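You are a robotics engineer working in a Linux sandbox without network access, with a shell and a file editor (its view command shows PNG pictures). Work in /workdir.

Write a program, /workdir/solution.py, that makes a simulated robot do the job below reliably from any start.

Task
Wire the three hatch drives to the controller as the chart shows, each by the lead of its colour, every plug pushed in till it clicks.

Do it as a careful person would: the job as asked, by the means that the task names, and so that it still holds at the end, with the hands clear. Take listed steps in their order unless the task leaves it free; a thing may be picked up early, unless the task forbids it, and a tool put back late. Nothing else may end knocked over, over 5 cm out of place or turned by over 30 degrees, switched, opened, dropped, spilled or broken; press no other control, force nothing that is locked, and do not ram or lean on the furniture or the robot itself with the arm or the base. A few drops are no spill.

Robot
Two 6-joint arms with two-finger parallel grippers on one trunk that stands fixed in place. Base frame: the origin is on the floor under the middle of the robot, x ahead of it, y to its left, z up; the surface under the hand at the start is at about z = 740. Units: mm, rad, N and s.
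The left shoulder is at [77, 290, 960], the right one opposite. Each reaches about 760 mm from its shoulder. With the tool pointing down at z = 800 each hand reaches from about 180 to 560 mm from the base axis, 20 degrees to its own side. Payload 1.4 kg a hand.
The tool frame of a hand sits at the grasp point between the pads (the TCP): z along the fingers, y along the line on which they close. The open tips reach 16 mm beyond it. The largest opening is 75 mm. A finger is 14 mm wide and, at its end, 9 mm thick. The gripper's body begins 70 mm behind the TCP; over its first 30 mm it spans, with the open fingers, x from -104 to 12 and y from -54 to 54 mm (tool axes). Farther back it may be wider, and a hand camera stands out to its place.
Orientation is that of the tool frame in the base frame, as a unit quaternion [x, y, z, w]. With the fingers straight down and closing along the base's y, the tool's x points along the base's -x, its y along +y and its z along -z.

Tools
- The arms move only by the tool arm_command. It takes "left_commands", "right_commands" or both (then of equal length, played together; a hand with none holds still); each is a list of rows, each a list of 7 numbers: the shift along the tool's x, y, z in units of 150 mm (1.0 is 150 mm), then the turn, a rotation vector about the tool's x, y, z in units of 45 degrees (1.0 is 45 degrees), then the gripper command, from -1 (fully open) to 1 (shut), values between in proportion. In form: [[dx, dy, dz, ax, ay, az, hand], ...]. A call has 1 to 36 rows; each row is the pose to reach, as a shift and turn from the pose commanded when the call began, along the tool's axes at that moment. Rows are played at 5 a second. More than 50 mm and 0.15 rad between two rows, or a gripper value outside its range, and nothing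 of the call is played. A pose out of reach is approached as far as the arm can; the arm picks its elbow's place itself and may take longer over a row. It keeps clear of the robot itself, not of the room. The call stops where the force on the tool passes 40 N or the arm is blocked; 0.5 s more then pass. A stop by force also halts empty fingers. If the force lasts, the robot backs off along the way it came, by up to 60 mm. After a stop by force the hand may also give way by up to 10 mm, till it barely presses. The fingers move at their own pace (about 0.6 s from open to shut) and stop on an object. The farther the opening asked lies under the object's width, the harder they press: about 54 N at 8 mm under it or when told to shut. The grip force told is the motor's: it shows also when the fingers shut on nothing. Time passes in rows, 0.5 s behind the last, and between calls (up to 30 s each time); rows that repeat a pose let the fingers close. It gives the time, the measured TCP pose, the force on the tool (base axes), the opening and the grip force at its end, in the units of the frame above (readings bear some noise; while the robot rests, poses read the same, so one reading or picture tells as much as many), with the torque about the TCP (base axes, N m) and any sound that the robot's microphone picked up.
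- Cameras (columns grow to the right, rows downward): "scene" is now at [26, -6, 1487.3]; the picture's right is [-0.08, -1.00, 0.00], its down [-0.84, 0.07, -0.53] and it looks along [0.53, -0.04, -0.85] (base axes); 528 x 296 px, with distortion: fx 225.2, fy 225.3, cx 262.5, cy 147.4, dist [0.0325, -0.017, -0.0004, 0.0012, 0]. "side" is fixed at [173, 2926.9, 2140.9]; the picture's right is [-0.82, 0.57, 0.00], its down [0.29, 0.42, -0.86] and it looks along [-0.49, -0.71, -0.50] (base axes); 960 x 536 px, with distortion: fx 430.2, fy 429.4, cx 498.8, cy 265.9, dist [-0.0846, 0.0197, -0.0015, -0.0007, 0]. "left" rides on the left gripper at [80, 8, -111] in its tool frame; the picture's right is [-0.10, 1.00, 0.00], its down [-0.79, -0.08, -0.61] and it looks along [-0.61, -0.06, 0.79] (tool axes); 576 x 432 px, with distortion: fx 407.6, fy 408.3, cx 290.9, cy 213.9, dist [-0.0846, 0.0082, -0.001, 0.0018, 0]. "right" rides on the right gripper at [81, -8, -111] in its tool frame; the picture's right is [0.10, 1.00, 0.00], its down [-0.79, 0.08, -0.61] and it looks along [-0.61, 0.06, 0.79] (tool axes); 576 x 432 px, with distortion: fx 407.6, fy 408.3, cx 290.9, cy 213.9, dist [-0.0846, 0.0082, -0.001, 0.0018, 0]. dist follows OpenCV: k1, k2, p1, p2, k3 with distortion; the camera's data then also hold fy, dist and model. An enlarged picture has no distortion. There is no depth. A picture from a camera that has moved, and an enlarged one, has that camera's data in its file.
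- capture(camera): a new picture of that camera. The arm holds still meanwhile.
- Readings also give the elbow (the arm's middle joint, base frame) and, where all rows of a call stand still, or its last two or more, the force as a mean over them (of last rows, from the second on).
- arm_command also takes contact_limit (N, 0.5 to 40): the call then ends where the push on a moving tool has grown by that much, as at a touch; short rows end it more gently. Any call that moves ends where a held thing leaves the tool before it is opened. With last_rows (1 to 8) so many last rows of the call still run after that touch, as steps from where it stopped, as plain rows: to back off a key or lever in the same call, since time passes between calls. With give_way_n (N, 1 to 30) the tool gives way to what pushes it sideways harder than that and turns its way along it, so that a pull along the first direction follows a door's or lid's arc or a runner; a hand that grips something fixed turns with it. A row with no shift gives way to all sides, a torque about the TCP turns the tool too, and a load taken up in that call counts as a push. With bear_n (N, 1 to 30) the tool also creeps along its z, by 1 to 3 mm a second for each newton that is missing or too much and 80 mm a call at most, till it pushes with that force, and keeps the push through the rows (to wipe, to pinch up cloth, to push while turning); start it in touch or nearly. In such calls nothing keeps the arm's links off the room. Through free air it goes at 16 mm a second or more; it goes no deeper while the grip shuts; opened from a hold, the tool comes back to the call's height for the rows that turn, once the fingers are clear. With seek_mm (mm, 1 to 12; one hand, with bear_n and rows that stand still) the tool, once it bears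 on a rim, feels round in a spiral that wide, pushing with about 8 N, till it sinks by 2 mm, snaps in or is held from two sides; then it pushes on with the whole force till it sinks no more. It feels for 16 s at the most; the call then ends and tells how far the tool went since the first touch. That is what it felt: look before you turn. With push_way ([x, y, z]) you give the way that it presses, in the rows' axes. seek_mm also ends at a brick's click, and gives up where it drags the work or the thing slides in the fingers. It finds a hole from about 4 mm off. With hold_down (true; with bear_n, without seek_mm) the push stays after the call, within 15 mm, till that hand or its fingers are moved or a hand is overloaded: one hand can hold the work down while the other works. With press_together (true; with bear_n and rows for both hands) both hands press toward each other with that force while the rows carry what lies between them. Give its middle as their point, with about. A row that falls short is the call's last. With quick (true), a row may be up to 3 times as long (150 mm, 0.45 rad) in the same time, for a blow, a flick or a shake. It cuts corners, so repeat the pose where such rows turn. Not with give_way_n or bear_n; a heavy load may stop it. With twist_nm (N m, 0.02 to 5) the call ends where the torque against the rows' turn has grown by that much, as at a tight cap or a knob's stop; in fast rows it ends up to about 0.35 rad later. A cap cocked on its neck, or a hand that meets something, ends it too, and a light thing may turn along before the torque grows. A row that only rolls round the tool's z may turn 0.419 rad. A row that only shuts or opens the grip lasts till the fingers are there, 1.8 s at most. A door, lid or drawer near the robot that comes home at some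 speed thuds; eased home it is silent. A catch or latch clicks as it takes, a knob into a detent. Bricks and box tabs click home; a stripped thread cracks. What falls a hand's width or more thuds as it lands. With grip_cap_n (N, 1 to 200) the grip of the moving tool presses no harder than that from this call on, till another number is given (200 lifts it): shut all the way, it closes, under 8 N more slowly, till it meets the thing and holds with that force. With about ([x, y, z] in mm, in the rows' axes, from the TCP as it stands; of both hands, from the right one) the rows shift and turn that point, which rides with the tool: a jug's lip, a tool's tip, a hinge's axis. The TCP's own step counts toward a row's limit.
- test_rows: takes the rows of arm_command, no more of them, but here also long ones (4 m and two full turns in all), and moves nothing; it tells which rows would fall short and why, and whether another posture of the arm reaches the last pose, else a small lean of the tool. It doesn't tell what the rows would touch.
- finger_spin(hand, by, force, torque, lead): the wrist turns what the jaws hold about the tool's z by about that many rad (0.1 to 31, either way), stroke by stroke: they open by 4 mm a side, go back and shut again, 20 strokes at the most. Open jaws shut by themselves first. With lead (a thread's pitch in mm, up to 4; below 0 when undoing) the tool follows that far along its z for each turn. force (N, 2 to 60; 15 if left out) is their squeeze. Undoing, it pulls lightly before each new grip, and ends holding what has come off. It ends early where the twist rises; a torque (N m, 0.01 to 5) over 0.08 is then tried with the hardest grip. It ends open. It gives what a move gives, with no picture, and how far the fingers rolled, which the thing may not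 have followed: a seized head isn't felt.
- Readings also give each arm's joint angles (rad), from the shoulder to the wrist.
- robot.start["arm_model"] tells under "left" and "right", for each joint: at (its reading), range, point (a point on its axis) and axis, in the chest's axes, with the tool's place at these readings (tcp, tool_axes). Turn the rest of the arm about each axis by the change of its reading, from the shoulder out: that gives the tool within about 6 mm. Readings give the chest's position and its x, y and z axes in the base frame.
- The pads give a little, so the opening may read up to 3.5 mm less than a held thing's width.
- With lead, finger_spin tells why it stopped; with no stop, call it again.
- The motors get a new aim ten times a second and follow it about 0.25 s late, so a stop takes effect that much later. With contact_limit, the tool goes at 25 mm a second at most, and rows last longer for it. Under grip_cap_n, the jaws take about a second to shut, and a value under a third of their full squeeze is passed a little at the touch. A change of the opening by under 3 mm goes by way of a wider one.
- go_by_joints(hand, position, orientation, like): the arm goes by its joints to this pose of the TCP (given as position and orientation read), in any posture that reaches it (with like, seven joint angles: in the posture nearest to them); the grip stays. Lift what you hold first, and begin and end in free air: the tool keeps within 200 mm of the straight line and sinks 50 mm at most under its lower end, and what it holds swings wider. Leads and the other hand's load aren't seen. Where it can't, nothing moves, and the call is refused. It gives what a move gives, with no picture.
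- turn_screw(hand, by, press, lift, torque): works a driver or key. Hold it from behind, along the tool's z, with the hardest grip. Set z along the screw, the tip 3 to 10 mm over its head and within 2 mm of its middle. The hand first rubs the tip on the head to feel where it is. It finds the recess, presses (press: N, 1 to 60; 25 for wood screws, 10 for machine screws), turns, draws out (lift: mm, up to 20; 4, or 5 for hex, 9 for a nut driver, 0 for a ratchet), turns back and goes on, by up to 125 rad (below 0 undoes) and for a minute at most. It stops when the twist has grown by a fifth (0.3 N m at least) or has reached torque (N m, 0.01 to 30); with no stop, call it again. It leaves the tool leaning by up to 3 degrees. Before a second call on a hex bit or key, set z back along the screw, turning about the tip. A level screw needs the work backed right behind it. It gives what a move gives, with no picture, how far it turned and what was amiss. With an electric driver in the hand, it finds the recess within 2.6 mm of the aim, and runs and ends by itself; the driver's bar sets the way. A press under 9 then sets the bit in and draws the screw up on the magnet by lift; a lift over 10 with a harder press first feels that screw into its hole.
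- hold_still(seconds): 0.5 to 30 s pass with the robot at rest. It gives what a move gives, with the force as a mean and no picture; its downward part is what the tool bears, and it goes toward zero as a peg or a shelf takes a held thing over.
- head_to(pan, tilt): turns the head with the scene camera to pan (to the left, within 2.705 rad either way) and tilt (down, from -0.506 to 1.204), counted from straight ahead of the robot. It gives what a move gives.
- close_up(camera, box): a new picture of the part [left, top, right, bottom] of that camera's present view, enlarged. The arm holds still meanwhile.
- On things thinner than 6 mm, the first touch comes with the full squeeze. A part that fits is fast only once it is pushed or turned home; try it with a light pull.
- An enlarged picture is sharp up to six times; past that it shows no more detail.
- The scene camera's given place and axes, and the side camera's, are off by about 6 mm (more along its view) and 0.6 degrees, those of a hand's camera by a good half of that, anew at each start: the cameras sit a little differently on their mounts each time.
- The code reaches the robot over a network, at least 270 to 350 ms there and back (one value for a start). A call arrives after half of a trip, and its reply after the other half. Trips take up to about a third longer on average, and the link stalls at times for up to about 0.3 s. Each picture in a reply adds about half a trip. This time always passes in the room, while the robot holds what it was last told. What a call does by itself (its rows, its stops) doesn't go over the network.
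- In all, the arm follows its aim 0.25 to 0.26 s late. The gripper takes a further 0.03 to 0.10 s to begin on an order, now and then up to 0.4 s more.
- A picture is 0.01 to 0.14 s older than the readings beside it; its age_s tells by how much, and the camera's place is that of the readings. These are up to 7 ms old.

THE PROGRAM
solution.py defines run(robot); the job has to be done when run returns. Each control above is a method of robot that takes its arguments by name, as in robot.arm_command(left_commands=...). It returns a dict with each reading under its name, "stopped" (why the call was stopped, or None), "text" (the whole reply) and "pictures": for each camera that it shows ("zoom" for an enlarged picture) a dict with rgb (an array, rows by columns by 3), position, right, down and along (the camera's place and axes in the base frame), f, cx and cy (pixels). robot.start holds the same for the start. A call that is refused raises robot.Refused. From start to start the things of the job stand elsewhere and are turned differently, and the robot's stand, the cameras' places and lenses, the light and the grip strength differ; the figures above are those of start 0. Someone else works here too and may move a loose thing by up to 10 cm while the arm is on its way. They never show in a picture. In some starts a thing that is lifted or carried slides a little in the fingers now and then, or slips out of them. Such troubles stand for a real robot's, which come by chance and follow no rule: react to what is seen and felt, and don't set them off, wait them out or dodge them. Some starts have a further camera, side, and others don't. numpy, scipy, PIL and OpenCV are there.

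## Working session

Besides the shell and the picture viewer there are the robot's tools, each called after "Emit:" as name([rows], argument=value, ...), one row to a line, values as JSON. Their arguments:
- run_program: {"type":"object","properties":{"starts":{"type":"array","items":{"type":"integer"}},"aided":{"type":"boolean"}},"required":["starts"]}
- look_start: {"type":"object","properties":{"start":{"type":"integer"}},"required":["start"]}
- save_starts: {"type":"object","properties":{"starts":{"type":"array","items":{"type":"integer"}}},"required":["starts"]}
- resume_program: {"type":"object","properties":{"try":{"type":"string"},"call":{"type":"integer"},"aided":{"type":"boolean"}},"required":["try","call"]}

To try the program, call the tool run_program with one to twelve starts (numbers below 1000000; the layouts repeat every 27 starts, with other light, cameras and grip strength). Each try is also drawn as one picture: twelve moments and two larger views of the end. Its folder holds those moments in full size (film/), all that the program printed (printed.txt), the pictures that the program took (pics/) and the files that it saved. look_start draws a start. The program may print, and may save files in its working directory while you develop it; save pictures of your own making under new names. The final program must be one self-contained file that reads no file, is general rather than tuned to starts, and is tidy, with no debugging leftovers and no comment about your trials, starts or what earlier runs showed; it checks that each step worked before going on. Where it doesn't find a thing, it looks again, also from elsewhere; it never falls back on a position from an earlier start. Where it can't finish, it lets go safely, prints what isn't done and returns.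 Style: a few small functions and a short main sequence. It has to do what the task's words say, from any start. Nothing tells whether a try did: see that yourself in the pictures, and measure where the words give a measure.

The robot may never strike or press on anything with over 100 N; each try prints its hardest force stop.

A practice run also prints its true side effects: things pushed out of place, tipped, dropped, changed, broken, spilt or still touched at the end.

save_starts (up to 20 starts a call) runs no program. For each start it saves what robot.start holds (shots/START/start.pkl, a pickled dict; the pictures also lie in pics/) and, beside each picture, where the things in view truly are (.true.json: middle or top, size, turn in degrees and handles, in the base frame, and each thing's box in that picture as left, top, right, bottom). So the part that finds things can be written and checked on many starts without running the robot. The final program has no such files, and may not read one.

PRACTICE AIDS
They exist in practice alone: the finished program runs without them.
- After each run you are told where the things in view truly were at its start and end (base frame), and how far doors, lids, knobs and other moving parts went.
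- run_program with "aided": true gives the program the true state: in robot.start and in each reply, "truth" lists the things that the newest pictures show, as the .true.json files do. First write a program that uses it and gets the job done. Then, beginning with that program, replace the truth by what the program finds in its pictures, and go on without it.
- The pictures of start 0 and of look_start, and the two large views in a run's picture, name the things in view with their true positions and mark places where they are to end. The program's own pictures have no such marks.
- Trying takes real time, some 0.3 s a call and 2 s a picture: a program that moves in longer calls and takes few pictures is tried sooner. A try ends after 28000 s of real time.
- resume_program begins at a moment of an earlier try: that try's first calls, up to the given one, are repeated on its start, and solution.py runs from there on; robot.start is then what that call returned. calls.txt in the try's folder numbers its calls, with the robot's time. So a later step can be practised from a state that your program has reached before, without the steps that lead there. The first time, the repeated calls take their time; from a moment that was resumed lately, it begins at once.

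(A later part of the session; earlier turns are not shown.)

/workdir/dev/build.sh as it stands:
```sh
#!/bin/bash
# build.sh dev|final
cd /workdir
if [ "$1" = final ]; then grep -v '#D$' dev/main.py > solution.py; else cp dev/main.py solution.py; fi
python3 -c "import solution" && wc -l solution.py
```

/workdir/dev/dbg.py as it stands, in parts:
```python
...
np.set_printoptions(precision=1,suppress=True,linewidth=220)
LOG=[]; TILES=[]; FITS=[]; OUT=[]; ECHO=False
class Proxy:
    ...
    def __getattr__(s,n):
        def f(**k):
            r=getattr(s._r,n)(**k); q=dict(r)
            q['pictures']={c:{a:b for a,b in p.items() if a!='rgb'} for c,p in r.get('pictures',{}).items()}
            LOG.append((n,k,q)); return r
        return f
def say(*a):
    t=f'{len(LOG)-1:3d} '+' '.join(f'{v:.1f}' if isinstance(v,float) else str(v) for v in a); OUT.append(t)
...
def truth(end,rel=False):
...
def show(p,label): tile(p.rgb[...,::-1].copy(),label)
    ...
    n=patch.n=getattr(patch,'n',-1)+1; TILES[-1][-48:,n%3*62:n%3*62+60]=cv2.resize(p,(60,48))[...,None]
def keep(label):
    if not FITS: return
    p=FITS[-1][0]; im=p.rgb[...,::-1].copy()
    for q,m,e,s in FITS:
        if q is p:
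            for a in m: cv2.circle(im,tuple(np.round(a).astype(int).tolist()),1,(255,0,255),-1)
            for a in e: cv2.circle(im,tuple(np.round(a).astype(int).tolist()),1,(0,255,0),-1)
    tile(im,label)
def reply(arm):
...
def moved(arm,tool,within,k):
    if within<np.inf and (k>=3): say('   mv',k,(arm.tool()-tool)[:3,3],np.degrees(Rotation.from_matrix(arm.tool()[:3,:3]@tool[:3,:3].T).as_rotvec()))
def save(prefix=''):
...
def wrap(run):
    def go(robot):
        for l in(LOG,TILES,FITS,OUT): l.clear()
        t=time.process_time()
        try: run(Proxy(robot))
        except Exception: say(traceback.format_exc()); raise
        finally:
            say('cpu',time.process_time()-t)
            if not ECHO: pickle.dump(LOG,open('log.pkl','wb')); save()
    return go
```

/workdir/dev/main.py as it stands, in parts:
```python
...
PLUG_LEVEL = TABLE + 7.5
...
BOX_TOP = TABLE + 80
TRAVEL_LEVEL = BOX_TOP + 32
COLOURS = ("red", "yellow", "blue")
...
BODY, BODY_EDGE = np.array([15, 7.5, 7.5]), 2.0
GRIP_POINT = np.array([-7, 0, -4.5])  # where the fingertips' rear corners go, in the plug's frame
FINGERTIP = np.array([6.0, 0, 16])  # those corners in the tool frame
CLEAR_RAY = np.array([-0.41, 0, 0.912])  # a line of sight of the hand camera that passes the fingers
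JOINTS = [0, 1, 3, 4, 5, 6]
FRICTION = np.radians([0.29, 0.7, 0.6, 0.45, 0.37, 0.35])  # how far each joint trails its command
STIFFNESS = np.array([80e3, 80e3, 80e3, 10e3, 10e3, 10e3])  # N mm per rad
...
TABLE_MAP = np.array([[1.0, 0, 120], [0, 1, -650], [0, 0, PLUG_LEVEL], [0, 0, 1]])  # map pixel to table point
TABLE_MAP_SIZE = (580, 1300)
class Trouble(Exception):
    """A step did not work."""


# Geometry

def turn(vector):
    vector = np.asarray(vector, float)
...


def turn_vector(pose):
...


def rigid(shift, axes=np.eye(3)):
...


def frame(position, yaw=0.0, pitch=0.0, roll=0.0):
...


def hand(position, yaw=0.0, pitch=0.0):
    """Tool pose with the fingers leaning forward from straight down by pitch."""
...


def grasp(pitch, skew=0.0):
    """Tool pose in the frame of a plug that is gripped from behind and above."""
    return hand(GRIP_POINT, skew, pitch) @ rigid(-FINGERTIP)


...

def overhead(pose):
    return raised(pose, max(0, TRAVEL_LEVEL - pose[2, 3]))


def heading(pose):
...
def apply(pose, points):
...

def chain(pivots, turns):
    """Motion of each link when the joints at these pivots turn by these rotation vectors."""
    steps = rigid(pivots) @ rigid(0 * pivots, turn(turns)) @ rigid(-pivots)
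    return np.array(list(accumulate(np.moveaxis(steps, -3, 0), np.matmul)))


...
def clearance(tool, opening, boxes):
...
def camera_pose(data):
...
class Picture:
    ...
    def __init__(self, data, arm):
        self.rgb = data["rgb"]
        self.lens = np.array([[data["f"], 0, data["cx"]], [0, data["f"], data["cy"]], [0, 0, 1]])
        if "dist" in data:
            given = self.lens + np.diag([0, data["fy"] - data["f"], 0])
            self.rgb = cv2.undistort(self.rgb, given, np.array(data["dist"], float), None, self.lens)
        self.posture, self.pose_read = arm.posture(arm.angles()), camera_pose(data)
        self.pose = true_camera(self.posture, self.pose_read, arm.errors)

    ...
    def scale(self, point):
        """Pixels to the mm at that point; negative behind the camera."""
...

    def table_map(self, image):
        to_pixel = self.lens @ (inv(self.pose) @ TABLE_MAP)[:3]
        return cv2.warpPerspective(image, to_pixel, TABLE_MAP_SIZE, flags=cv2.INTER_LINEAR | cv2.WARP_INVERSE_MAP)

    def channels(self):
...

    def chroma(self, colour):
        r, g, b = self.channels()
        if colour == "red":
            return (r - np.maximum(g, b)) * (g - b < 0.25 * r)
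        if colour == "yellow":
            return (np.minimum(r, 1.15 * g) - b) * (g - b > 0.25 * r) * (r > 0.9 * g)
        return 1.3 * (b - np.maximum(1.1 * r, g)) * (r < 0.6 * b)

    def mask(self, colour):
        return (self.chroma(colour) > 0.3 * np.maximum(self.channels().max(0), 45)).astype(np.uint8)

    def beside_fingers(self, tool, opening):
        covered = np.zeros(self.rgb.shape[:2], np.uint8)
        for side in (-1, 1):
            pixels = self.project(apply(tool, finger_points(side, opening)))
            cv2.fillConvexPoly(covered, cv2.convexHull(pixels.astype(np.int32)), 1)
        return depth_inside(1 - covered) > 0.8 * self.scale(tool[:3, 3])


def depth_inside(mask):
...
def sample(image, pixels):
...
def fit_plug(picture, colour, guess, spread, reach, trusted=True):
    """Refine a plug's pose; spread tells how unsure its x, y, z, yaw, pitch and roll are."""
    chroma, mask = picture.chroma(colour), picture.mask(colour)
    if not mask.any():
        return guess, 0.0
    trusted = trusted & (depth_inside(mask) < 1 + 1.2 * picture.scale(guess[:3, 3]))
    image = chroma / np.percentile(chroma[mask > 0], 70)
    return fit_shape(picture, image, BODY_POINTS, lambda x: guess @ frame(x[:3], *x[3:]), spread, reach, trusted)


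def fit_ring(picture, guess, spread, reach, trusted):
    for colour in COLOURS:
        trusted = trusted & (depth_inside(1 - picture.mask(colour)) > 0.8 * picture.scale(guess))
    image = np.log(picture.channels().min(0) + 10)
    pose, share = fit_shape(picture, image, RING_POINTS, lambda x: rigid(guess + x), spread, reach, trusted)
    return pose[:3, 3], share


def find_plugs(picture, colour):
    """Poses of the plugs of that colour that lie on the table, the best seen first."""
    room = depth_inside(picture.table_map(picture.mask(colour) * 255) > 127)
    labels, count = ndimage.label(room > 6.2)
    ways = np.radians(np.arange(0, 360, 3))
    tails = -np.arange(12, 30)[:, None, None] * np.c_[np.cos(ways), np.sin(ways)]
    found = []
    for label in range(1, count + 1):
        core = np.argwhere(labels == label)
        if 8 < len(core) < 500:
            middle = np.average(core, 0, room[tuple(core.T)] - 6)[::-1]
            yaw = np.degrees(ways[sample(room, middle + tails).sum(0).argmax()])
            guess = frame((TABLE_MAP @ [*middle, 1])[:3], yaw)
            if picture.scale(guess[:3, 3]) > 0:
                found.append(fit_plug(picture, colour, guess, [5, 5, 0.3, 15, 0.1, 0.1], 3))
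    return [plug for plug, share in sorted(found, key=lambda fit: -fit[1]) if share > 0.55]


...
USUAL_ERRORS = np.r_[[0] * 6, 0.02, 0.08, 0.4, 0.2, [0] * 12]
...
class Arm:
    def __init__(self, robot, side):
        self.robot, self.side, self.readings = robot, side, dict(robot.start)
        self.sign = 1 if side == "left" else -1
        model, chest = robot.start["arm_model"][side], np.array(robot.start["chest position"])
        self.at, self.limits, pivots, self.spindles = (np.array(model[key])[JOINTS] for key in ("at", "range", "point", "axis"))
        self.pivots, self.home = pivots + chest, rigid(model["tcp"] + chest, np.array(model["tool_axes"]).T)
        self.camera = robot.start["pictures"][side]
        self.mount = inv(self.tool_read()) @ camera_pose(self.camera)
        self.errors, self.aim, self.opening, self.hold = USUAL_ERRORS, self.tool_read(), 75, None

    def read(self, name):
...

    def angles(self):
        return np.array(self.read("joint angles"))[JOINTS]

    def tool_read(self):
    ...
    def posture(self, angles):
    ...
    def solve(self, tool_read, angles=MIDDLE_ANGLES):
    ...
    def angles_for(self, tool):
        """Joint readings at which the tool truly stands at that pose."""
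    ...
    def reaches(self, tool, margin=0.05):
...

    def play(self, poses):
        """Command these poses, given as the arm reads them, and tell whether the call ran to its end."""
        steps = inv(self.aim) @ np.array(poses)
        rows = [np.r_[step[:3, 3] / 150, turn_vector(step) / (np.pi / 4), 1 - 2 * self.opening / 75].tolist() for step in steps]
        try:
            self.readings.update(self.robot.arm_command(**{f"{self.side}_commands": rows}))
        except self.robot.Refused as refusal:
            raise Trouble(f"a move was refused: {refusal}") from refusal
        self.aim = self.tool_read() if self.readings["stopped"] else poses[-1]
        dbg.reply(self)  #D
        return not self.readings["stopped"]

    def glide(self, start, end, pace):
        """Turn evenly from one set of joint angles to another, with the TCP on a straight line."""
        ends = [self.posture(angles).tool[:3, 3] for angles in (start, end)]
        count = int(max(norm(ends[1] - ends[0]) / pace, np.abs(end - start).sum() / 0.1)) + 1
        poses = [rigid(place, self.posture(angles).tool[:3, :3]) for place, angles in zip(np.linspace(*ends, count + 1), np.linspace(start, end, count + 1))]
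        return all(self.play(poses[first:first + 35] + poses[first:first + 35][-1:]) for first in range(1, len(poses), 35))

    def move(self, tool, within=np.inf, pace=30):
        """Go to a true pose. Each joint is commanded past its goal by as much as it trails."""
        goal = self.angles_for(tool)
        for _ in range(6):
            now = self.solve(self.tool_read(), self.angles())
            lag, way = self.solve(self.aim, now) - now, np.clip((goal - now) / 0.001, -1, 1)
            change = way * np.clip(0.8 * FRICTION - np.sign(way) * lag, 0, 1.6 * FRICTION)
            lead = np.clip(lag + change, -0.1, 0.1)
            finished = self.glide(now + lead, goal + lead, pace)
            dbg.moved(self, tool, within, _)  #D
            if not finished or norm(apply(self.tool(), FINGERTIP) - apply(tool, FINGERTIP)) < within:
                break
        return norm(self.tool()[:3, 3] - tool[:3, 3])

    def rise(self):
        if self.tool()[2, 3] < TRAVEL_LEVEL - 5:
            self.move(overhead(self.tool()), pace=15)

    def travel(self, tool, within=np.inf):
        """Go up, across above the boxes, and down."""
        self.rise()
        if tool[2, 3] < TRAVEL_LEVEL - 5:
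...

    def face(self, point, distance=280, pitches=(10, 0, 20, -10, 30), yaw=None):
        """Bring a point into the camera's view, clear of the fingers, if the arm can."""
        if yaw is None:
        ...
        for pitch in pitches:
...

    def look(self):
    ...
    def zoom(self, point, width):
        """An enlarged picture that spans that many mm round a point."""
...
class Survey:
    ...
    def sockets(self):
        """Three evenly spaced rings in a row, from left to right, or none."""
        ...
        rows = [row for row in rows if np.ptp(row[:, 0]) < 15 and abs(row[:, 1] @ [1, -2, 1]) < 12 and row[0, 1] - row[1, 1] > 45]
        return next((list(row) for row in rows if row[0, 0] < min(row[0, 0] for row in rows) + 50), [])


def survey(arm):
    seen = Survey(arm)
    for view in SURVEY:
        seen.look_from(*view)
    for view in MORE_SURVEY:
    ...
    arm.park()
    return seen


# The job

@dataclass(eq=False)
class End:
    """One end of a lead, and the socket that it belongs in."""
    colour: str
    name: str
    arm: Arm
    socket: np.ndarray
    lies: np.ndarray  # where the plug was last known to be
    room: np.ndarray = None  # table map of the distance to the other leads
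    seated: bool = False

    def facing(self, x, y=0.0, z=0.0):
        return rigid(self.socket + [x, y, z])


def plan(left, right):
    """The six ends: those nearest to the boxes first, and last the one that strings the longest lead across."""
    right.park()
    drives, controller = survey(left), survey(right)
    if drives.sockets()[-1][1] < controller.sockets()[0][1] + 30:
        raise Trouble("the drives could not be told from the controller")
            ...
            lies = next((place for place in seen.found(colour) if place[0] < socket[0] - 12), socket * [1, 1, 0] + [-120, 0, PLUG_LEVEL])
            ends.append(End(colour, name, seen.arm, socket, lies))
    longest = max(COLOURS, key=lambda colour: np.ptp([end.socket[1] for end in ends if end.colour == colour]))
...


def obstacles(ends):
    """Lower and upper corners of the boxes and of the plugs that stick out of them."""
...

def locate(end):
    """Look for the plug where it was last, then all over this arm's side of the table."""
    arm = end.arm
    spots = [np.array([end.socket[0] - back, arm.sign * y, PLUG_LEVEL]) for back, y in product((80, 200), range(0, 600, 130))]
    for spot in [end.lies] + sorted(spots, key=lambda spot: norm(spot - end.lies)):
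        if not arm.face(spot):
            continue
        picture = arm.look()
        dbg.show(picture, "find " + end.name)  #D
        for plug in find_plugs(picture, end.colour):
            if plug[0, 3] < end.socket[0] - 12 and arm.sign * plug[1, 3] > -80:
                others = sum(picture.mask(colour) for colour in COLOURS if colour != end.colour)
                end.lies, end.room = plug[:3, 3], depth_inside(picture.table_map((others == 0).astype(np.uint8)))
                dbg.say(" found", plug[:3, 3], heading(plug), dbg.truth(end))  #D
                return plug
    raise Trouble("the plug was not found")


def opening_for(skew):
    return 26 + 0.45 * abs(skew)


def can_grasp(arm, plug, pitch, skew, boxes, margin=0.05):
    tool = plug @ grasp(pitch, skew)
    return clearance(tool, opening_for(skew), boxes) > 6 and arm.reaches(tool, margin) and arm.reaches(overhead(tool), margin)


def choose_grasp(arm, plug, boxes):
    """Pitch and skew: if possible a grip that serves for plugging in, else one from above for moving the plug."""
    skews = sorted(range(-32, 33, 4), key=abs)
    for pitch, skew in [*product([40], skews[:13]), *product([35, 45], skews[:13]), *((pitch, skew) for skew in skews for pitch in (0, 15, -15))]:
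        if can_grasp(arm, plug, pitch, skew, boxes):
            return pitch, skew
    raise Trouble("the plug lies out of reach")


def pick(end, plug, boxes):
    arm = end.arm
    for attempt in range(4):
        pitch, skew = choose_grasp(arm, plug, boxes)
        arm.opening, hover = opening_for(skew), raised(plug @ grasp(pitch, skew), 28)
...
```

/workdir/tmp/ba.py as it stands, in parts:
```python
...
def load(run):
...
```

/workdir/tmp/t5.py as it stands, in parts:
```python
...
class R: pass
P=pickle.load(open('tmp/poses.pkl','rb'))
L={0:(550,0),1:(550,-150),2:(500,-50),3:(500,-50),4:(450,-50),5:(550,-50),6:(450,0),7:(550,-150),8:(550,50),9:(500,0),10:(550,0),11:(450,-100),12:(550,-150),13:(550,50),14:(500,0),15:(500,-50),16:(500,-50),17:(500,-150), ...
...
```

View /workdir/tmp/m.png

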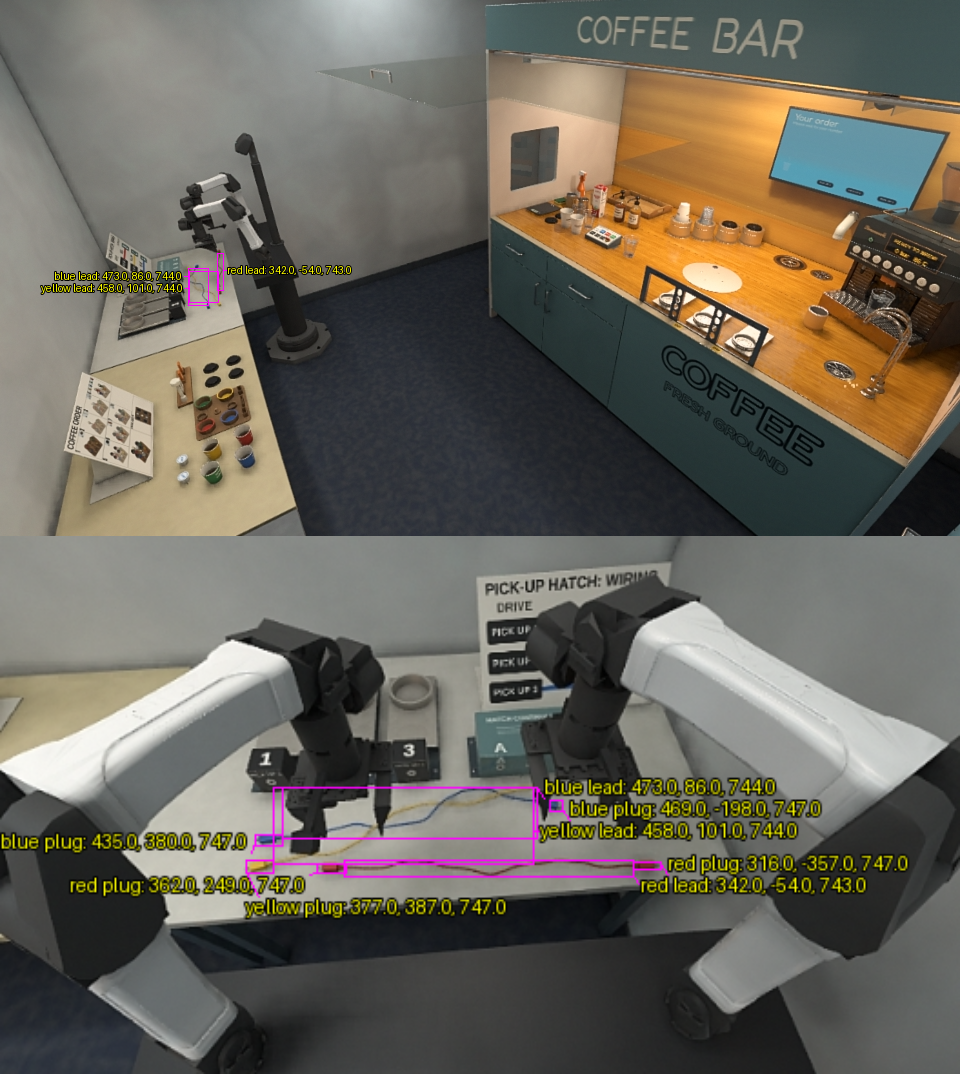

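```bash
cd /workdir; cp dev/main.py dev/main_019.py; df -h /workdir | tail -1; python3 - <<'E'
import re
s=open('dev/main.py').read()
def rep(a,b,n=1):
    global s
    assert s.count(a)>=1,a
    s=s.replace(a,b) if n==0 else s.replace(a,b,n)
def between(a,b,new):
    global s
    i=s.index(a); j=s.index(b,i); s=s[:i]+new+s[j:]
rep('''GRIP_POINT = np.array([-7, 0, -4.5])  # where the fingertips' rear corners go, in the plug's frame
FINGERTIP = np.array([6.0, 0, 16])  # those corners in the tool frame
''','''FINGERTIP = np.array([6.0, 0, 16])  # the fingertips' rear corners in the tool frame
AHEAD, DOWN = np.array([1.0, 0, 0]), np.array([0, 0, -1.0])
''')
rep('FRICTION = np.radians([0.29, 0.7, 0.6, 0.45, 0.37, 0.35])','FRICTION = np.radians([0.2, 0.65, 0.52, 0.42, 0.28, 0.24])')
between('def grasp(pitch','def overhead','''class Grip(namedtuple("Grip", "pitch height skew roll", defaults=(0, 0))):
    """A way to take a plug from behind and above, with the fingertips that high over its axis."""

    @property
    def pose(self):
        """The tool in the plug's frame."""
        return frame([-7, 0, self.height], roll=self.roll) @ hand([0, 0, 0], self.skew, self.pitch) @ rigid(-FINGERTIP)

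    @property
    def opening(self):
        return 25 + 0.4 * abs(self.skew)


def raised(pose, height):
    """Higher up, and from some height on also back from the boxes."""
    return rigid([min(0, 5 - height / 4), 0, height]) @ pose


''')
between('    def chroma(self','    def beside_fingers','''    def chroma(self, colour):
        r, g, b = self.channels()
        return {"red": r - g, "yellow": g - b, "blue": b - g}[colour]

    def mask(self, colour):
        r, g, b = channels = self.channels()
        least = 0.3 * np.maximum(channels.max(0), 45)
        if colour == "red":
            return (r - np.maximum(g, b) > least) & (g - b < 0.25 * r)
        if colour == "yellow":
            return (np.minimum(r, 1.15 * g) - b > least) & (g - b > 0.25 * r) & (r > 0.9 * g)
        return (1.3 * (b - np.maximum(1.1 * r, g)) > least) & (r < 0.6 * b)

''')
rep("image = chroma / np.percentile(chroma[mask > 0], 70)","image = np.maximum(chroma / np.percentile(chroma[mask], 70), -0.2)")
rep("depth_inside(1 - picture.mask(colour))","depth_inside(~picture.mask(colour))")
rep("image = np.log(picture.channels().min(0) + 10)","image = picture.channels()[0] / 100")
rep("room = depth_inside(picture.table_map(picture.mask(colour) * 255) > 127)","room = depth_inside(picture.table_map(picture.mask(colour)))")
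rep('''    def table_map(self, image):
        to_pixel = self.lens @ (inv(self.pose) @ TABLE_MAP)[:3]
        return cv2.warpPerspective(image, to_pixel, TABLE_MAP_SIZE, flags=cv2.INTER_LINEAR | cv2.WARP_INVERSE_MAP)
''','''    def table_map(self, mask):
        to_pixel = self.lens @ (inv(self.pose) @ TABLE_MAP)[:3]
        return cv2.warpPerspective(mask.astype(np.float32), to_pixel, TABLE_MAP_SIZE, flags=cv2.INTER_LINEAR | cv2.WARP_INVERSE_MAP) > 0.5
''')
rep('''            yaw = np.degrees(ways[sample(room, middle + tails).sum(0).argmax()])
            guess = frame((TABLE_MAP @ [*middle, 1])[:3], yaw)
            if picture.scale(guess[:3, 3]) > 0:
''','''            boots = sample(room, middle + tails).mean(0)
            guess = frame((TABLE_MAP @ [*middle, 1])[:3], np.degrees(ways[boots.argmax()]))
            if boots.max() > 3.2 and picture.scale(guess[:3, 3]) > 0:
''')
rep("self.errors, self.aim, self.opening, self.hold = USUAL_ERRORS, self.tool_read(), 75, None","self.errors, self.aim, self.opening, self.hold, self.sounds = USUAL_ERRORS, self.tool_read(), 75, None, []")
rep('''    def angles(self):
        return np.array(self.read("joint angles"))[JOINTS]
''','''    def angles(self):
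        return self.solve(self.tool_read(), np.array(self.read("joint angles"))[JOINTS])
''')
rep("self.posture, self.pose_read = arm.posture(arm.angles()), camera_pose(data)","self.posture, self.pose_read = arm.posture(arm.angles()), camera_pose(data)")
between('    def play(self','    def face(self','''    def play(self, poses):
        """Command these poses, given as the arm reads them, and tell whether all were played."""
        poses = [pose for pair in zip([self.aim] + poses, poses) for pose in subdivide(*pair)]
        for first in range(0, len(poses), 36):
            steps = inv(self.aim) @ np.array(poses[first:first + 36])
            rows = [np.r_[step[:3, 3] / 150, turn_vector(step) / (np.pi / 4), 1 - 2 * self.opening / 75].tolist() for step in steps]
            self.readings.update(self.robot.arm_command(**{f"{self.side}_commands": rows}))
            self.sounds += [line for line in self.readings["text"].splitlines() if line.startswith("heard")]
            self.aim = self.tool_read() if self.readings["stopped"] else self.aim @ steps[-1]
            dbg.reply(self)  #D
            if self.readings["stopped"]:
                return False
        return True

    def glide(self, start, end, pace):
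        """Poses that turn the joints evenly with the TCP on a line. Each joint is led by as much as it trails."""
        start, end = np.array([start, end]) + FRICTION * np.sign(end - start)
        ends = [self.posture(angles).tool[:3, 3] for angles in (start, end)]
        count = int(max(norm(ends[1] - ends[0]) / pace, np.abs(end - start).sum() / 0.12)) + 2
        poses = [rigid(place, self.posture(angles).tool[:3, :3]) for place, angles in zip(np.linspace(*ends, count), np.linspace(start, end, count))]
        return poses[1:] + poses[-1:]

    def move(self, tool, pace=30):
        return self.play(self.glide(self.angles(), self.angles_for(tool), pace))

    def approach(self, tool, way, within):
        """Go exactly to a pose. Coming along the same way each time, the joints trail alike, so a miss can be made up."""
        goal = self.angles_for(tool)
        run_up = goal - self.angles_for(rigid(-5 * way) @ tool)
        start = goal - np.sign(run_up) * np.maximum(np.abs(run_up), 0.005)
        for _ in range(3):
            if not self.play(self.glide(self.angles(), start, 12) + self.glide(start, goal, 3.5)):
                break
            self.aim = self.posture(self.angles() + FRICTION * np.sign(run_up)).tool
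            dbg.moved(self, tool, within, _)  #D
            if norm(np.cross(apply(self.tool(), FINGERTIP) - apply(tool, FINGERTIP), way)) < within:
                break

    def advance(self, shift, pace):
        """Go on along the way of the last approach."""
        aimed, tool = self.solve(self.aim, self.angles()), self.tool()
        step = self.angles_for(rigid(shift) @ tool) - self.angles_for(tool)
        shares = np.r_[np.linspace(0, 1, int(norm(shift) / pace) + 2)[1:], 1]
        return self.play([self.posture(aimed + share * step).tool for share in shares])

    def push(self, point, forces):
        """Aim so far ahead that the soft joints press along +x at that point without tilting the hand, then ease off."""
        aimed = self.posture(self.solve(self.aim, self.angles()))
        give = np.cross(aimed.spindles, point - aimed.pivots)[:, 0] / STIFFNESS
        self.play([self.posture(aimed.angles + force * give).tool for force in (*forces, 0, 0)])

    def rise(self):
        if self.tool()[2, 3] < TRAVEL_LEVEL - 10:
            self.move(overhead(self.tool()), pace=15)

    def travel(self, tool):
        """Go up, across above the boxes, and down."""
        self.rise()
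        self.move(overhead(tool))
        if tool[2, 3] < TRAVEL_LEVEL:
            self.move(tool, pace=15)

    def open_to(self, opening):
        self.opening, self.hold = opening, None
        self.play([self.aim])

    def held(self):
        """Where the plug in the fingers is."""
        return apply(self.tool(), self.hold[:3, 3])

    def park(self):
        place = hand([280, self.sign * 330, 980])
        if norm(self.tool()[:3, 3] - place[:3, 3]) > 40:
            self.travel(place)

''')
rep('''def chain(pivots''','''def subdivide(start, end):
    """Poses up to the end, no farther apart than two rows may be."""
    step = inv(start) @ end
    count = int(max(norm(step[:3, 3]) / 48, norm(turn_vector(step)) / 0.145)) + 1
    return [start @ rigid(share * step[:3, 3], turn(share * turn_vector(step))) for share in np.arange(1, count + 1) / count]


def chain(pivots''')
between('@dataclass(eq=False)','def plan','''@dataclass(eq=False)
class End:
    """One end of a lead, and the socket that it belongs in."""
    colour: str
    name: str
    arm: Arm
    socket: np.ndarray
    lies: np.ndarray  # where the plug was last known to be
    spots: list  # where else to look for it
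    room: np.ndarray = None  # table map of the distance to the other leads
    seated: bool = False

    def facing(self, x, y=0.0, z=0.0):
        return rigid(self.socket + [x, y, z])

    def room_at(self, points):
        return sample(self.room, np.atleast_2d(points)[:, :2] - TABLE_MAP[:2, 2]).min()


''')
rep('''    return seen


# The job''','''    return seen


# The job''')
rep('''        return next((list(row) for row in rows if row[0, 0] < min(row[0, 0] for row in rows) + 50), [])
''','''        return next((list(row) for row in rows if row[0, 0] < min(row[0, 0] for row in rows) + 50), [])

    def spots(self):
        """Places on the table before the sockets, from which all of it on this side is seen."""
        first, _, last = self.sockets()
        return [np.array([first[0] - back, y, PLUG_LEVEL]) for back in (70, 190) for y in np.linspace(first[1] + 90, last[1] - 100, 4)]
''')
rep("ends.append(End(colour, name, seen.arm, socket, lies))","ends.append(End(colour, name, seen.arm, socket, lies, seen.spots()))")
i=s.index('def locate(end)')
s=s[:i]+'''def locate(end):
    """Look for the plug where it was last, then all over this arm's side of the table."""
    arm = end.arm
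    for spot in [end.lies] + sorted(end.spots, key=lambda spot: norm(spot - end.lies)):
        if not arm.face(spot):
            continue
        picture = arm.look()
        dbg.show(picture, "find " + end.name)  #D
        for plug in find_plugs(picture, end.colour):
            if plug[0, 3] < end.socket[0] - 10 and arm.sign * plug[1, 3] > -80:
                others = np.any([picture.mask(colour) for colour in COLOURS if colour != end.colour], 0)
                end.lies, end.room = plug[:3, 3], depth_inside(~picture.table_map(others))
                dbg.say(" found", plug[:3, 3], heading(plug), dbg.truth(end))  #D
                return plug
    raise Impasse("the plug was not found")


def can_grip(end, plug, grip, boxes, gap, margin=0.05):
    tool = plug @ grip.pose
    if grip.height < 0 and end.room_at(apply(tool, FINGERTIP + np.outer([-14, -11, 11, 14], [0, 1, 0]))) < 1:
        return False
    if any(clearance(raised(tool, height), grip.opening, boxes) < gap for height in (0, 25, 50, 75)):
        return False
    return end.arm.reaches(tool, margin) and end.arm.reaches(overhead(tool), margin)


def choose_grip(end, plug, boxes, shift_first):
    """If possible a grip that serves for plugging in, else one from above for moving the plug to a better place."""
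    skews = sorted(range(-32, 33, 4), key=abs)
    serving = [Grip(pitch, -4.5, skew) for pitches in ([40], [35, 45]) for skew in skews[:13] for pitch in pitches]
    moving = [Grip(pitch, -1, skew, roll) for skew in skews for roll in (0, 8, -8, 15, -15) for pitch in (0, 15, -15)]
    for grips, gap in [(serving, 6)] * (not shift_first) + [(moving, 6), (moving, 3), (moving, 0), (serving, 3)]:
        for grip in grips:
            if can_grip(end, plug, grip, boxes, gap):
                return grip
    raise Impasse("the plug lies out of reach")


def hover(end, plug, boxes, shift_first):
    """Bring the open fingers over the plug and measure it from there."""
    arm, grip = end.arm, choose_grip(end, plug, boxes, shift_first)
    for _ in range(3):
        above = raised(plug @ grip.pose, 30)
        if norm((above - arm.tool())[:3] * [40, 40, 40, 1]) < 14:
            break
        arm.opening = grip.opening
        arm.travel(above)
        dbg.store(plug=plug, colour=end.colour, kind="hover", arm=arm)  #D
        plug, share = fit_plug(arm.zoom(plug[:3, 3], 75), end.colour, plug, [6, 6, 3, 10, 3, 3], 7)
        dbg.keep(f"hover {end.name}"); dbg.say(" hover", tuple(grip), plug[:3, 3], heading(plug), "tilt", np.degrees(plug[2, :2]), f"{share:.2f}", dbg.truth(end))  #D
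        if share < 0.45:
            raise Trouble("the plug was not where it had been seen")
        plug = frame(plug[:3, 3], heading(plug))
        if not can_grip(end, plug, grip, boxes, 2, 0.02):
            grip = choose_grip(end, plug, boxes, shift_first)
    return plug, grip


def pick(end, boxes, shift_first):
    arm = end.arm
    plug, grip = hover(end, locate(end), boxes, shift_first)
    target, arm.opening = plug @ grip.pose, grip.opening
    arm.approach(raised(target, 17), DOWN, within=1.5)
    arm.advance((arm.tool() - target)[2, 3] * DOWN, pace=5)
    dbg.say(" down", (arm.tool() - target)[:3, 3], dbg.truth(end))  #D
    if norm((arm.tool() - target)[:3, 3]) > 6:
        raise Trouble("the fingers did not get down beside the plug")
    arm.open_to(0)
    dbg.say(" width", arm.read("grip_width"))  #D
    if not 11 < arm.read("grip_width") < 19:
        raise Trouble("the fingers did not close on the plug alone")
    arm.hold = inv(Grip(grip.pitch, grip.height).pose)
    arm.rise()


def check_hold(end, boxes):
    """The plug must sit firmly in the fingers, and so that they stay clear of the box when it is home."""
    arm = end.arm
    if arm.read("grip_width") < 11:
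        raise Trouble("the plug slipped out of the fingers")
    along, _, height = apply(inv(arm.hold), FINGERTIP)
    home = end.facing(-BODY[0]) @ inv(arm.hold)
    firm = arm.read("grip_width") < 15.2 and along > -16 and height < 2
    if not (firm and clearance(home, 2 * BODY[1], boxes) > 1 and arm.reaches(home, 0.01)):
        raise Trouble("the plug needs a new grip")


def measure_hold(end, boxes):
    """See how the plug sits in the fingers now: first its place, then its tilt."""
    arm, tool = end.arm, end.arm.tool()
    picture = arm.zoom(arm.held(), 60)
    free = picture.beside_fingers(tool, arm.read("grip_width"))
    dbg.store(plug=tool @ arm.hold, colour=end.colour, kind="hold", arm=arm, after=True)  #D
    plug, _ = fit_plug(picture, end.colour, tool @ arm.hold, [4, 0.5, 4, 0.7, 0.7, 0.7], 5, free)
    plug, share = fit_plug(picture, end.colour, plug, [2, 0.3, 2, 0.5, 4, 0.5], 2, free)
    dbg.keep(f"hold {end.name}", 1); dbg.say(" hold tip", apply(inv(inv(tool) @ plug), FINGERTIP), "pitch", np.degrees(np.arcsin((inv(tool) @ plug)[2, 0])), f"{share:.2f}", "tilt", np.degrees(plug[2, 0]))  #D
    if share < 0.15:
        raise Trouble("the plug is not seen in the fingers")
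    arm.hold = inv(tool) @ plug
    check_hold(end, boxes)


def measure_socket(end, spread, reach):
    """See where the socket is now. Tells how much of its ring was in view."""
    arm = end.arm
    picture = arm.zoom(end.socket, 65)
    dbg.store(socket=end.socket, colour=end.colour, kind="ring", arm=arm, after=True)  #D
    socket, share = fit_ring(picture, end.socket, spread, reach, picture.beside_fingers(arm.tool(), arm.read("grip_width")))
    dbg.keep(f"ring {end.name}"); dbg.say(" ring", socket, f"{share:.2f} rel", arm.held() - socket, dbg.truth(end, True))  #D
    if share > 0.25:
        end.socket = socket
    return share


def line_up(end, boxes, y, z):
    """Bring the pin just before the socket. From a little below, the ring shows between the fingers."""
    arm = end.arm
    for _ in range(3):
        arm.approach(end.facing(-47, 0, -5) @ inv(arm.hold), AHEAD, within=2.5)
        measure_hold(end, boxes)
        measure_socket(end, [0.7, 2, 2], 3)
        if norm(arm.held() - end.facing(-47, 0, -5)[:3, 3]) < 5:
            break
    arm.approach(end.facing(-31, y, z) @ inv(arm.hold), AHEAD, within=0.7)


def press_home(end):
    """Slide the pin in and push. Tells whether the plug clicked."""
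    arm = end.arm
    arm.sounds.clear()
    dbg.say(" before", arm.held() - end.socket, dbg.peek(end))  #D
    arm.advance((end.socket[0] - 16 - arm.held()[0]) * AHEAD, pace=2.5)
    dbg.say(" slid", arm.held() - end.socket, dbg.peek(end))  #D
    for forces in ((1.5, 3, 5, 7, 10, 13, 15, 15), (5, 10, 15, 19, 22)):
        arm.push(end.socket, forces)
        dbg.say(" pressed", arm.held() - end.socket, arm.sounds)  #D
        if any("snap" in sound or "click" in sound for sound in arm.sounds):
            return True
        if arm.held()[0] < end.socket[0] - 22.5:
            break
    return False


def insert(end, boxes):
    arm = end.arm
    check_hold(end, boxes)
    for aside in (-22, 22, -38):
        arm.travel(end.facing(-55, arm.sign * aside, 60) @ inv(arm.hold))
        measure_hold(end, boxes)
        if measure_socket(end, [5, 5, 4], 8) > 0.6:
            break
    for y, z in ((0, 0), (0, 0), (0, -1.5), (0, 1.5)):
        line_up(end, boxes, y, z)
        if press_home(end):
            end.seated = True
            return
    raise Trouble("the plug did not click")


def resting_place(end, boxes):
    """A free spot before the boxes, near where the plug lay, at which it can be gripped well."""
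    arm = end.arm
    shifts = sorted(product(range(-40, 31, 10), range(-120, 21, 20)), key=norm)
    plugs = [frame([end.socket[0] - 95 + x, end.lies[1] + arm.sign * y, PLUG_LEVEL], arm.sign * yaw) for x, y in shifts for yaw in (50, 30)]
    for wanted, plug in product((30, 18, -1), plugs):
        tool = plug @ inv(arm.hold)
        if end.room_at(plug[:3, 3]) > wanted and clearance(tool, 30, boxes) > 8 and arm.reaches(tool):
            if can_grip(end, plug, Grip(40, 0), boxes, 12, 0.15):
                return plug
    return plugs[0]


def let_go(end, boxes):
    """Release the plug, on the table unless it is in its socket, and take the hand away."""
    arm = end.arm
    if not end.seated and arm.hold is not None and arm.read("grip_width") > 3:
        if arm.tool()[2, 3] < BOX_TOP:
            arm.move(rigid(-25 * AHEAD) @ arm.tool(), pace=8)
        plug = resting_place(end, boxes)
        dbg.say(" put down", plug[:3, 3], heading(plug))  #D
        arm.travel(raised(plug, 15) @ inv(arm.hold))
        arm.move(raised(plug, 2) @ inv(arm.hold), pace=4)
        end.lies = plug[:3, 3]
    arm.open_to(max(arm.opening, 28))
    arm.rise()


def connect(end, ends):
    boxes, missed = obstacles(ends), False
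    for _ in range(5):
        dbg.say(end.colour, end.name, "try", _, "t", end.arm.readings["time_s"])  #D
        try:
            pick(end, boxes, shift_first=missed)
            insert(end, boxes)
        except Trouble as trouble:
            print(f"{end.colour} plug for {end.name}: {trouble}")
            dbg.say("TROUBLE", trouble)  #D
            missed = not missed and "fingers did not" in str(trouble)
            if isinstance(trouble, Impasse):
                return
        let_go(end, boxes)
        if end.seated:
            return


def still_seated(end):
    place = end.facing(-BODY[0])
    if not end.arm.face(place[:3, 3], 260, (20, 10, 30, 0)):
        return True
    plug, share = fit_plug(end.arm.zoom(place[:3, 3], 90), end.colour, place, [5, 5, 2, 2, 2, 2], 6)
    dbg.keep(f"check {end.name}"); dbg.say("check", end.name, plug[:3, 3] - end.socket, f"{share:.2f}", dbg.truth(end, True))  #D
    return share > 0.3


def in_turn(ends, arms):
    """The ends one by one, each with the other arm out of the way."""
    for end in ends:
        next(arm for arm in arms if arm is not end.arm).park()
        yield end


def wire(ends, arms):
    for _ in range(3):
        for end in in_turn([end for end in ends if not end.seated], arms):
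            connect(end, ends)
        for end in in_turn(sorted((end for end in ends if end.seated), key=lambda end: end.socket[1]), arms):
            end.seated = still_seated(end)
        if all(end.seated for end in ends):
            return


@dbg.wrap  #D
def run(robot):
    arms, ends = (Arm(robot, "left"), Arm(robot, "right")), []
    try:
        ends = plan(*arms)
        wire(ends, arms)
    except (Trouble, robot.Refused) as trouble:
        print(f"Stopped: {trouble}")
    for arm in arms:
        arm.park()
    missing = [f"{end.colour} lead to {end.name}" for end in ends if not end.seated] if ends else ["all three leads"]
    print("Not done: " + ", ".join(missing) if missing else "All six plugs clicked home.")
'''
rep('''    """A step did not work."""
''','''    """A step did not work."""


class Impasse(Trouble):
    """Trying the same again at once would not help."""
''')
open('dev/main.py','w').write(s)

d=open('dev/dbg.py').read()
d=d.replace("LOG=[]; TILES=[]","LIMIT=900; STORE=[]\nclass Abort(BaseException): pass\nLOG=[]; TILES=[]")
d=d.replace("LOG.append((n,k,q)); return r","LOG.append((n,k,q))\n            if r.get('time_s',0)>LIMIT: raise Abort()\n            return r")
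d=d.replace("def keep(label):","""def store(arm,after=False,**k): STORE.append(dict(k,call=len(LOG)-1 if after else len(LOG),side=arm.side,errors=arm.errors.copy(),readings={a:b for a,b in arm.readings.items() if a not in('pictures','truth')},hold=arm.hold))
def peek(end):
    if 'truth' not in LOG[0][2]: return ''
    end.arm.zoom(end.arm.held(),60); return truth(end,True)
def keep(label,last=6):""")
d=d.replace("for q,m,e,s in FITS:","for q,m,e,s in FITS[-last:]:")
d=d.replace("if within<np.inf and (k>=3): say","if 1: say")
d=d.replace("        except Exception: say","        except Abort: say('ABORT'); print('ABORT')\n        except Exception: say")
d=d.replace("for l in(LOG,TILES,FITS,OUT)","for l in(LOG,TILES,FITS,OUT,STORE)")
d=d.replace("pickle.dump(LOG,open('log.pkl','wb'));","pickle.dump(LOG,open('log.pkl','wb')); pickle.dump(STORE,open('store.pkl','wb'));")
d=d.replace("say('cpu',time.process_time()-t)","say('cpu',time.process_time()-t,'time',max(r.get('time_s',0) for _,_,r in LOG))")
open('dev/dbg.py','w').write(d)
E
bash dev/build.sh dev; python3 -c "
import pickle;P=pickle.load(open('tmp/poses.pkl','rb'));print(P[0])"; python3 tmp/t5.py 0 1 4 14
```

```text
/dev/vda        252G  2.5G   79G   3% /
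911 solution.py
{'plugs': {('red', 'left'): (362.0, 249.0, 747.0, np.float64(86.15619978209777), 2), ('red', 'right'): (316.0, -357.0, 747.0, np.float64(265.49650318329685), 3), ('yellow', 'left'): (377.0, 387.0, 747.0, np.float64(101.56813924483764), 3), ('yellow', 'right'): (517.0, -192.0, 748.0, np.float64(275.00343221170016), 5), ('blue', 'left'): (435.0, 380.0, 747.0, np.float64(91.08450908267803), 3), ('blue', 'right'): (469.0, -198.0, 747.0, np.float64(250.08646923843213), 5)}, 'errors': {'left': array([-2.95879170e-01,  9.79640655e-01, -2.37067348e+00,  3.71288524e+00,
       -1.13314484e+00, -9.41079373e-01,  5.91211221e-02,  1.06472411e-01,
        6.75472373e-04,  1.27982078e-01, -6.09111546e-01,  1.78633034e-01,
        9.44939141e-01,  2.15541201e-01, -7.76240922e-02,  2.21539404e-01,
        6.81020980e-01,  3.96995083e-01, -3.18643427e+00, -8.26795787e-02,
       -2.22621996e-03, -3.20803136e-02]), 'right': array([ 0.04214838, -0.29505846,  0.13221481, -0.69058019, -0.29456096,
       -1.59764282,  0.0431527 ,  0.07385739,  0.39263214,  0.16932718,
       -0.21481058,  0.08175091, -0.56360192, -0.13789993, -0.17652563,
        0.29886217,  0.01731524, -1.60305341, -1.35519791,  0.24900406,
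       -0.04944055, -0.0623436 ])}}
0 left [-5.9 -4.  -5.4 -3.4 -4.3 -3.8] plugs [-7.3  0.7] [-7.8  2.6] [-6.5  2.6] fit 0.29 [ 0.5  0.1 -0.3  0.4] 26 [ 1.5  2.1 -1.6] 3.2s
0 right [5.6 0.8 5.8 1.3 5.5 1.8] plugs [ 4.5 -1.8] [ 5.7 -0.9] [ 5.5 -0.1] fit 0.14 [-0.  -0.   0.1 -0.2] 31 [ 0.2 -2.9 -2.1] 3.7s
1 left [ 0.9 -2.5  2.5 -0.3  3.1  2.3] plugs [2.7 2.4] [1.3 2.4] [2.1 2.1] fit 0.15 [ 0.1 -0.  -0.1 -0. ] 21 [ 1.5 -0.6 -0.7] 3.1s
1 right [ 3.  -0.5  3.2  0.4  2.9  0.9] plugs [ 1.9 -2.6] [ 2.2 -0.8] [ 2.7 -2.8] fit 0.12 [ 0.1 -0.1  0.  -0. ] 35 [ 0.7 -2.3 -3. ] 3.5s
4 left [-5.5 -6.9 -3.7 -5.7 -1.5 -5.3] plugs [-5.1 -2.9] [-4. -3.] [-5.3 -1.5] fit 0.35 [-0.1 -0.1 -0.4  0.2] 26 [-0.4 -0.7 -1. ] 3.5s
4 right [-3.   2.4 -2.8  2.2 -2.8  2.6] plugs [-5.6 -5.7] [-3.3 -4.1] [-3.5 -0. ] fit 0.19 [ 0.3 -0.2 -0.   0.1] 24 [-1.9 -0.4  6.2] 2.9s
14 left [ 9.3 -2.   9.2  0.6  9.1  3.3] plugs [9.8 2.8] [9.5 3.1] [9.3 3.5] fit 0.26 [-0.9 -0.5  0.5 -0.1] 23 [ 0.  -1.5 -1. ] 3.2s
14 right [4.7 3.3 5.1 3.5 5.1 3.5] plugs [ 3.5 -1. ] [3.6 0.5] [4.8 1.5] fit 0.08 [-0.2  0.6 -0.  -0.5] 21 [-4.2  1.8 -0.9] 3.1s
```

```bash
cd /workdir; cat > tmp/feas2.py <<'E'
import sys,pickle,glob,time; sys.path.insert(0,'dev'); sys.path.insert(0,'tmp')
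from main import *
from t5 import L,R,P
log=pickle.load(open('runs/019_start0/log.pkl','rb')); rob=R(); rob.start=log[0][2]
A={s:Arm(rob,s) for s in('left','right')}
for s in range(27):
    f,y0=L[s]; ends=[]; out=[]
    for side,ys in(('left',(385,237.5,90)),('right',(-166,-232,-100))):
        A[side].errors=P[s]['errors'][side]
        for c,y in zip(COLOURS,ys): ends.append(End(c,side,A[side],np.array([f,y0+y,782.]),np.array(P[s]['plugs'][c,side][:3]),[],np.full((1300,580),99.)))
    boxes=obstacles(ends)
    for e in ends:
        p=frame([*e.lies[:2],747.5],P[s]['plugs'][e.colour,e.name][3]); t=time.time()
        try:
            g=choose_grip(e,p,boxes,False); txt=str(tuple(g))
            if g.height>-2:
                e.arm.hold=inv(Grip(g.pitch,g.height).pose); r=resting_place(e,boxes); txt+='->%d,%d,%d'%(r[0,3]-f,r[1,3]-e.lies[1],heading(r))
            elif g==Grip(40,-4.5): txt='.'
        except Trouble: txt='NONE'
        e.arm.hold=inv(Grip(40,-4.5).pose); ok=[e.arm.reaches(e.facing(*q)@inv(e.arm.hold),0.01) for q in((-15,0,0),(-52,0,-5),(-55,-22*e.arm.sign,60))]
        out.append(f'{e.colour[0]}{e.name[0]} {txt}'+('' if all(ok) else str(ok))+(' %.1fs'%(time.time()-t) if time.time()-t>1.5 else ''))
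    print(s,' | '.join(out))
E
python3 tmp/feas2.py
```

```text
0 rl (40, -4.5, -4, 0) | yl . | bl . | rr . | yr (15, -1, 0, 8)->-95,0,-49 | br (35, -4.5, 24, 0)
1 rl (15, -1, 0, -8)->-95,0,49 | yl . | bl (40, -4.5, -16, 0) | rr . | yr . | br .
2 rl (40, -4.5, -12, 0) | yl (35, -4.5, -24, 0) 2.3s | bl . | rr (40, -4.5, 12, 0) | yr . | br .
numpy/linalg/_linalg.py:2431: RuntimeWarning: invalid value encountered in det
  r = _umath_linalg.det(a, signature=signature)
Traceback (most recent call last):
  File "/workdir/tmp/feas2.py", line 15, in <module>
    g=choose_grip(e,p,boxes,False); txt=str(tuple(g))
  File "/workdir/dev/main.py", line 702, in choose_grip
    if can_grip(end, plug, grip, boxes, gap):
       ~~~~~~~~^^^^^^^^^^^^^^^^^^^^^^^^^^^^^
  File "/workdir/dev/main.py", line 692, in can_grip
    return end.arm.reaches(tool, margin) and end.arm.reaches(overhead(tool), margin)
           ~~~~~~~~~~~~~~~^^^^^^^^^^^^^^
  File "/workdir/dev/main.py", line 445, in reaches
    posture = self.posture(self.angles_for(tool))
                           ~~~~~~~~~~~~~~~^^^^^^
  File "/workdir/dev/main.py", line 439, in angles_for
    angles = self.solve(tool)
  File "/workdir/dev/main.py", line 429, in solve
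    gap = np.r_[tool_read[:3, 3] - now.tool[:3, 3], 200 * turn_vector(tool_read @ inv(now.tool))]
                                                          ~~~~~~~~~~~^^^^^^^^^^^^^^^^^^^^^^^^^^^
  File "/workdir/dev/main.py", line 56, in turn_vector
    return Rotation.from_matrix(pose[:3, :3]).as_rotvec()
           ~~~~~~~~~~~~~~~~~~~~^^^^^^^^^^^^^^
  File "scipy/spatial/transform/_rotation.pyx", line 1159, in scipy.spatial.transform._rotation.Rotation.from_matrix
numpy.linalg.LinAlgError: SVD did not converge
```

```bash
cd /workdir; sed -i "s/p=frame(\[\*e.lies\[:2\],747.5\],P\[s\]\['plugs'\]\[e.colour,e.name\]\[3\])/p=frame([*e.lies[:2],747.5],np.nan_to_num(P[s]['plugs'][e.colour,e.name][3],nan=90.*e.arm.sign))/" tmp/feas2.py; python3 tmp/feas2.py 2>&1 | sed 's/, -4.5,/,/g; s/, 0)/)/g'; python3 -c "
import pickle,numpy as np;P=pickle.load(open('tmp/poses.pkl','rb'));print([(s,k) for s in P for k,v in P[s]['plugs'].items() if np.isnan(v[3])])"
```

```text
0 rl (40, -4) | yl . | bl . | rr . | yr (15, -1, 0, 8)->-95,0,-49 | br (35, 24)
1 rl (15, -1, 0, -8)->-95,0,49 | yl . | bl (40, -16) | rr . | yr . | br .
2 rl (40, -12) | yl (35, -24) 2.1s | bl . | rr (40, 12) | yr . | br .
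3 rl (35, -24) 2.0s | yl (40, -8) | bl (40, -8) | rr (40, 8) | yr . | br .
4 rl (40, -8) | yl (0, -1, 0)->-105,0,49 | bl . | rr . | yr . | br (-15, -1, 0, -15)->-135,0,-49
5 rl . | yl (35, -24) 2.1s | bl . | rr (40, 4) | yr . | br (40, 8)
6 rl (40, -16) | yl . | bl . | rr (40, 12) | yr (-15, -1, 0)->-135,0,-49 2.5s | br .
7 rl (40, -12) | yl (-15, -1, 0)->-115,-20,49 2.4s | bl (40, -24) | rr . | yr . | br .
8 rl . | yl . | bl (40, -8) | rr (40, 24) | yr . | br (40, 16)
9 rl . | yl . | bl (40, -8) | rr . | yr (15, -1, 0, 8)->-95,0,-49 | br (40, 12)
10 rl . | yl . | bl . | rr . | yr (40, 20) | br (40, 4)
11 rl . | yl (0, -1, 0)->-105,0,49 2.4s | bl (40, -24) | rr (40, 8) | yr . | br (40, 20)
12 rl (-15, -1, 0)->-95,0,49 | yl (-15, -1, -4)->-115,0,49 3.4s | bl (40, -16) | rr (40, 16) | yr . | br .
13 rl (40, -8) | yl . | bl (40, -20) | rr (40, 4) | yr (40, 4) | br (0, -1, 0, 8)->-95,0,-49
14 rl . | yl . | bl (40, -8) | rr (40, 4) | yr (40, 8) | br (0, -1, 0, 15)->-105,0,-49
15 rl (40, -20) | yl . | bl (40, -20) | rr (40, 8) | yr . | br .
16 rl (40, -24) | yl (35, -20) 2.3s | bl . | rr (40, 24) | yr . | br (40, 12)
17 rl (-15, -1, 0)->-115,0,49 2.5s | yl (40, -8) | bl (40, -24) | rr (40, 4) | yr . | br .
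18 rl . | yl (35, -24) 1.9s | bl . | rr . | yr . | br .
19 rl . | yl . | bl . | rr . | yr (-15, -1, 0)->-135,0,-49 2.5s | br (40, 20)
20 rl . | yl (40, -16) | bl (40, -4) | rr . | yr . | br .
21 rl . | yl (35, -24) 2.1s | bl (0, -1, 0)->-95,0,49 2.3s | rr (40, 4) | yr . | br .
22 rl (40, -24) | yl (35, -24) 2.1s | bl (40, -8) | rr (40, 8) | yr . | br .
23 rl (35, -24) | yl (40, -4) | bl (15, -1, 0, -15)->-95,0,49 | rr (0, -1, 0, 8)->-105,0,-49 | yr . | br (40, 12)
24 rl (40, -12) | yl . | bl . | rr (40, 16) | yr (0, -1, 0)->-105,0,-49 2.5s | br (40, 4)
25 rl (40, -16) | yl (40, -12) | bl . | rr . | yr . | br (15, -1, 0, 15)->-95,0,-49
26 rl (40, -8) | yl (40, -24) | bl (40, -16) | rr . | yr . | br .
[(3, ('yellow', 'left')), (24, ('yellow', 'right')), (26, ('yellow', 'left'))]
```

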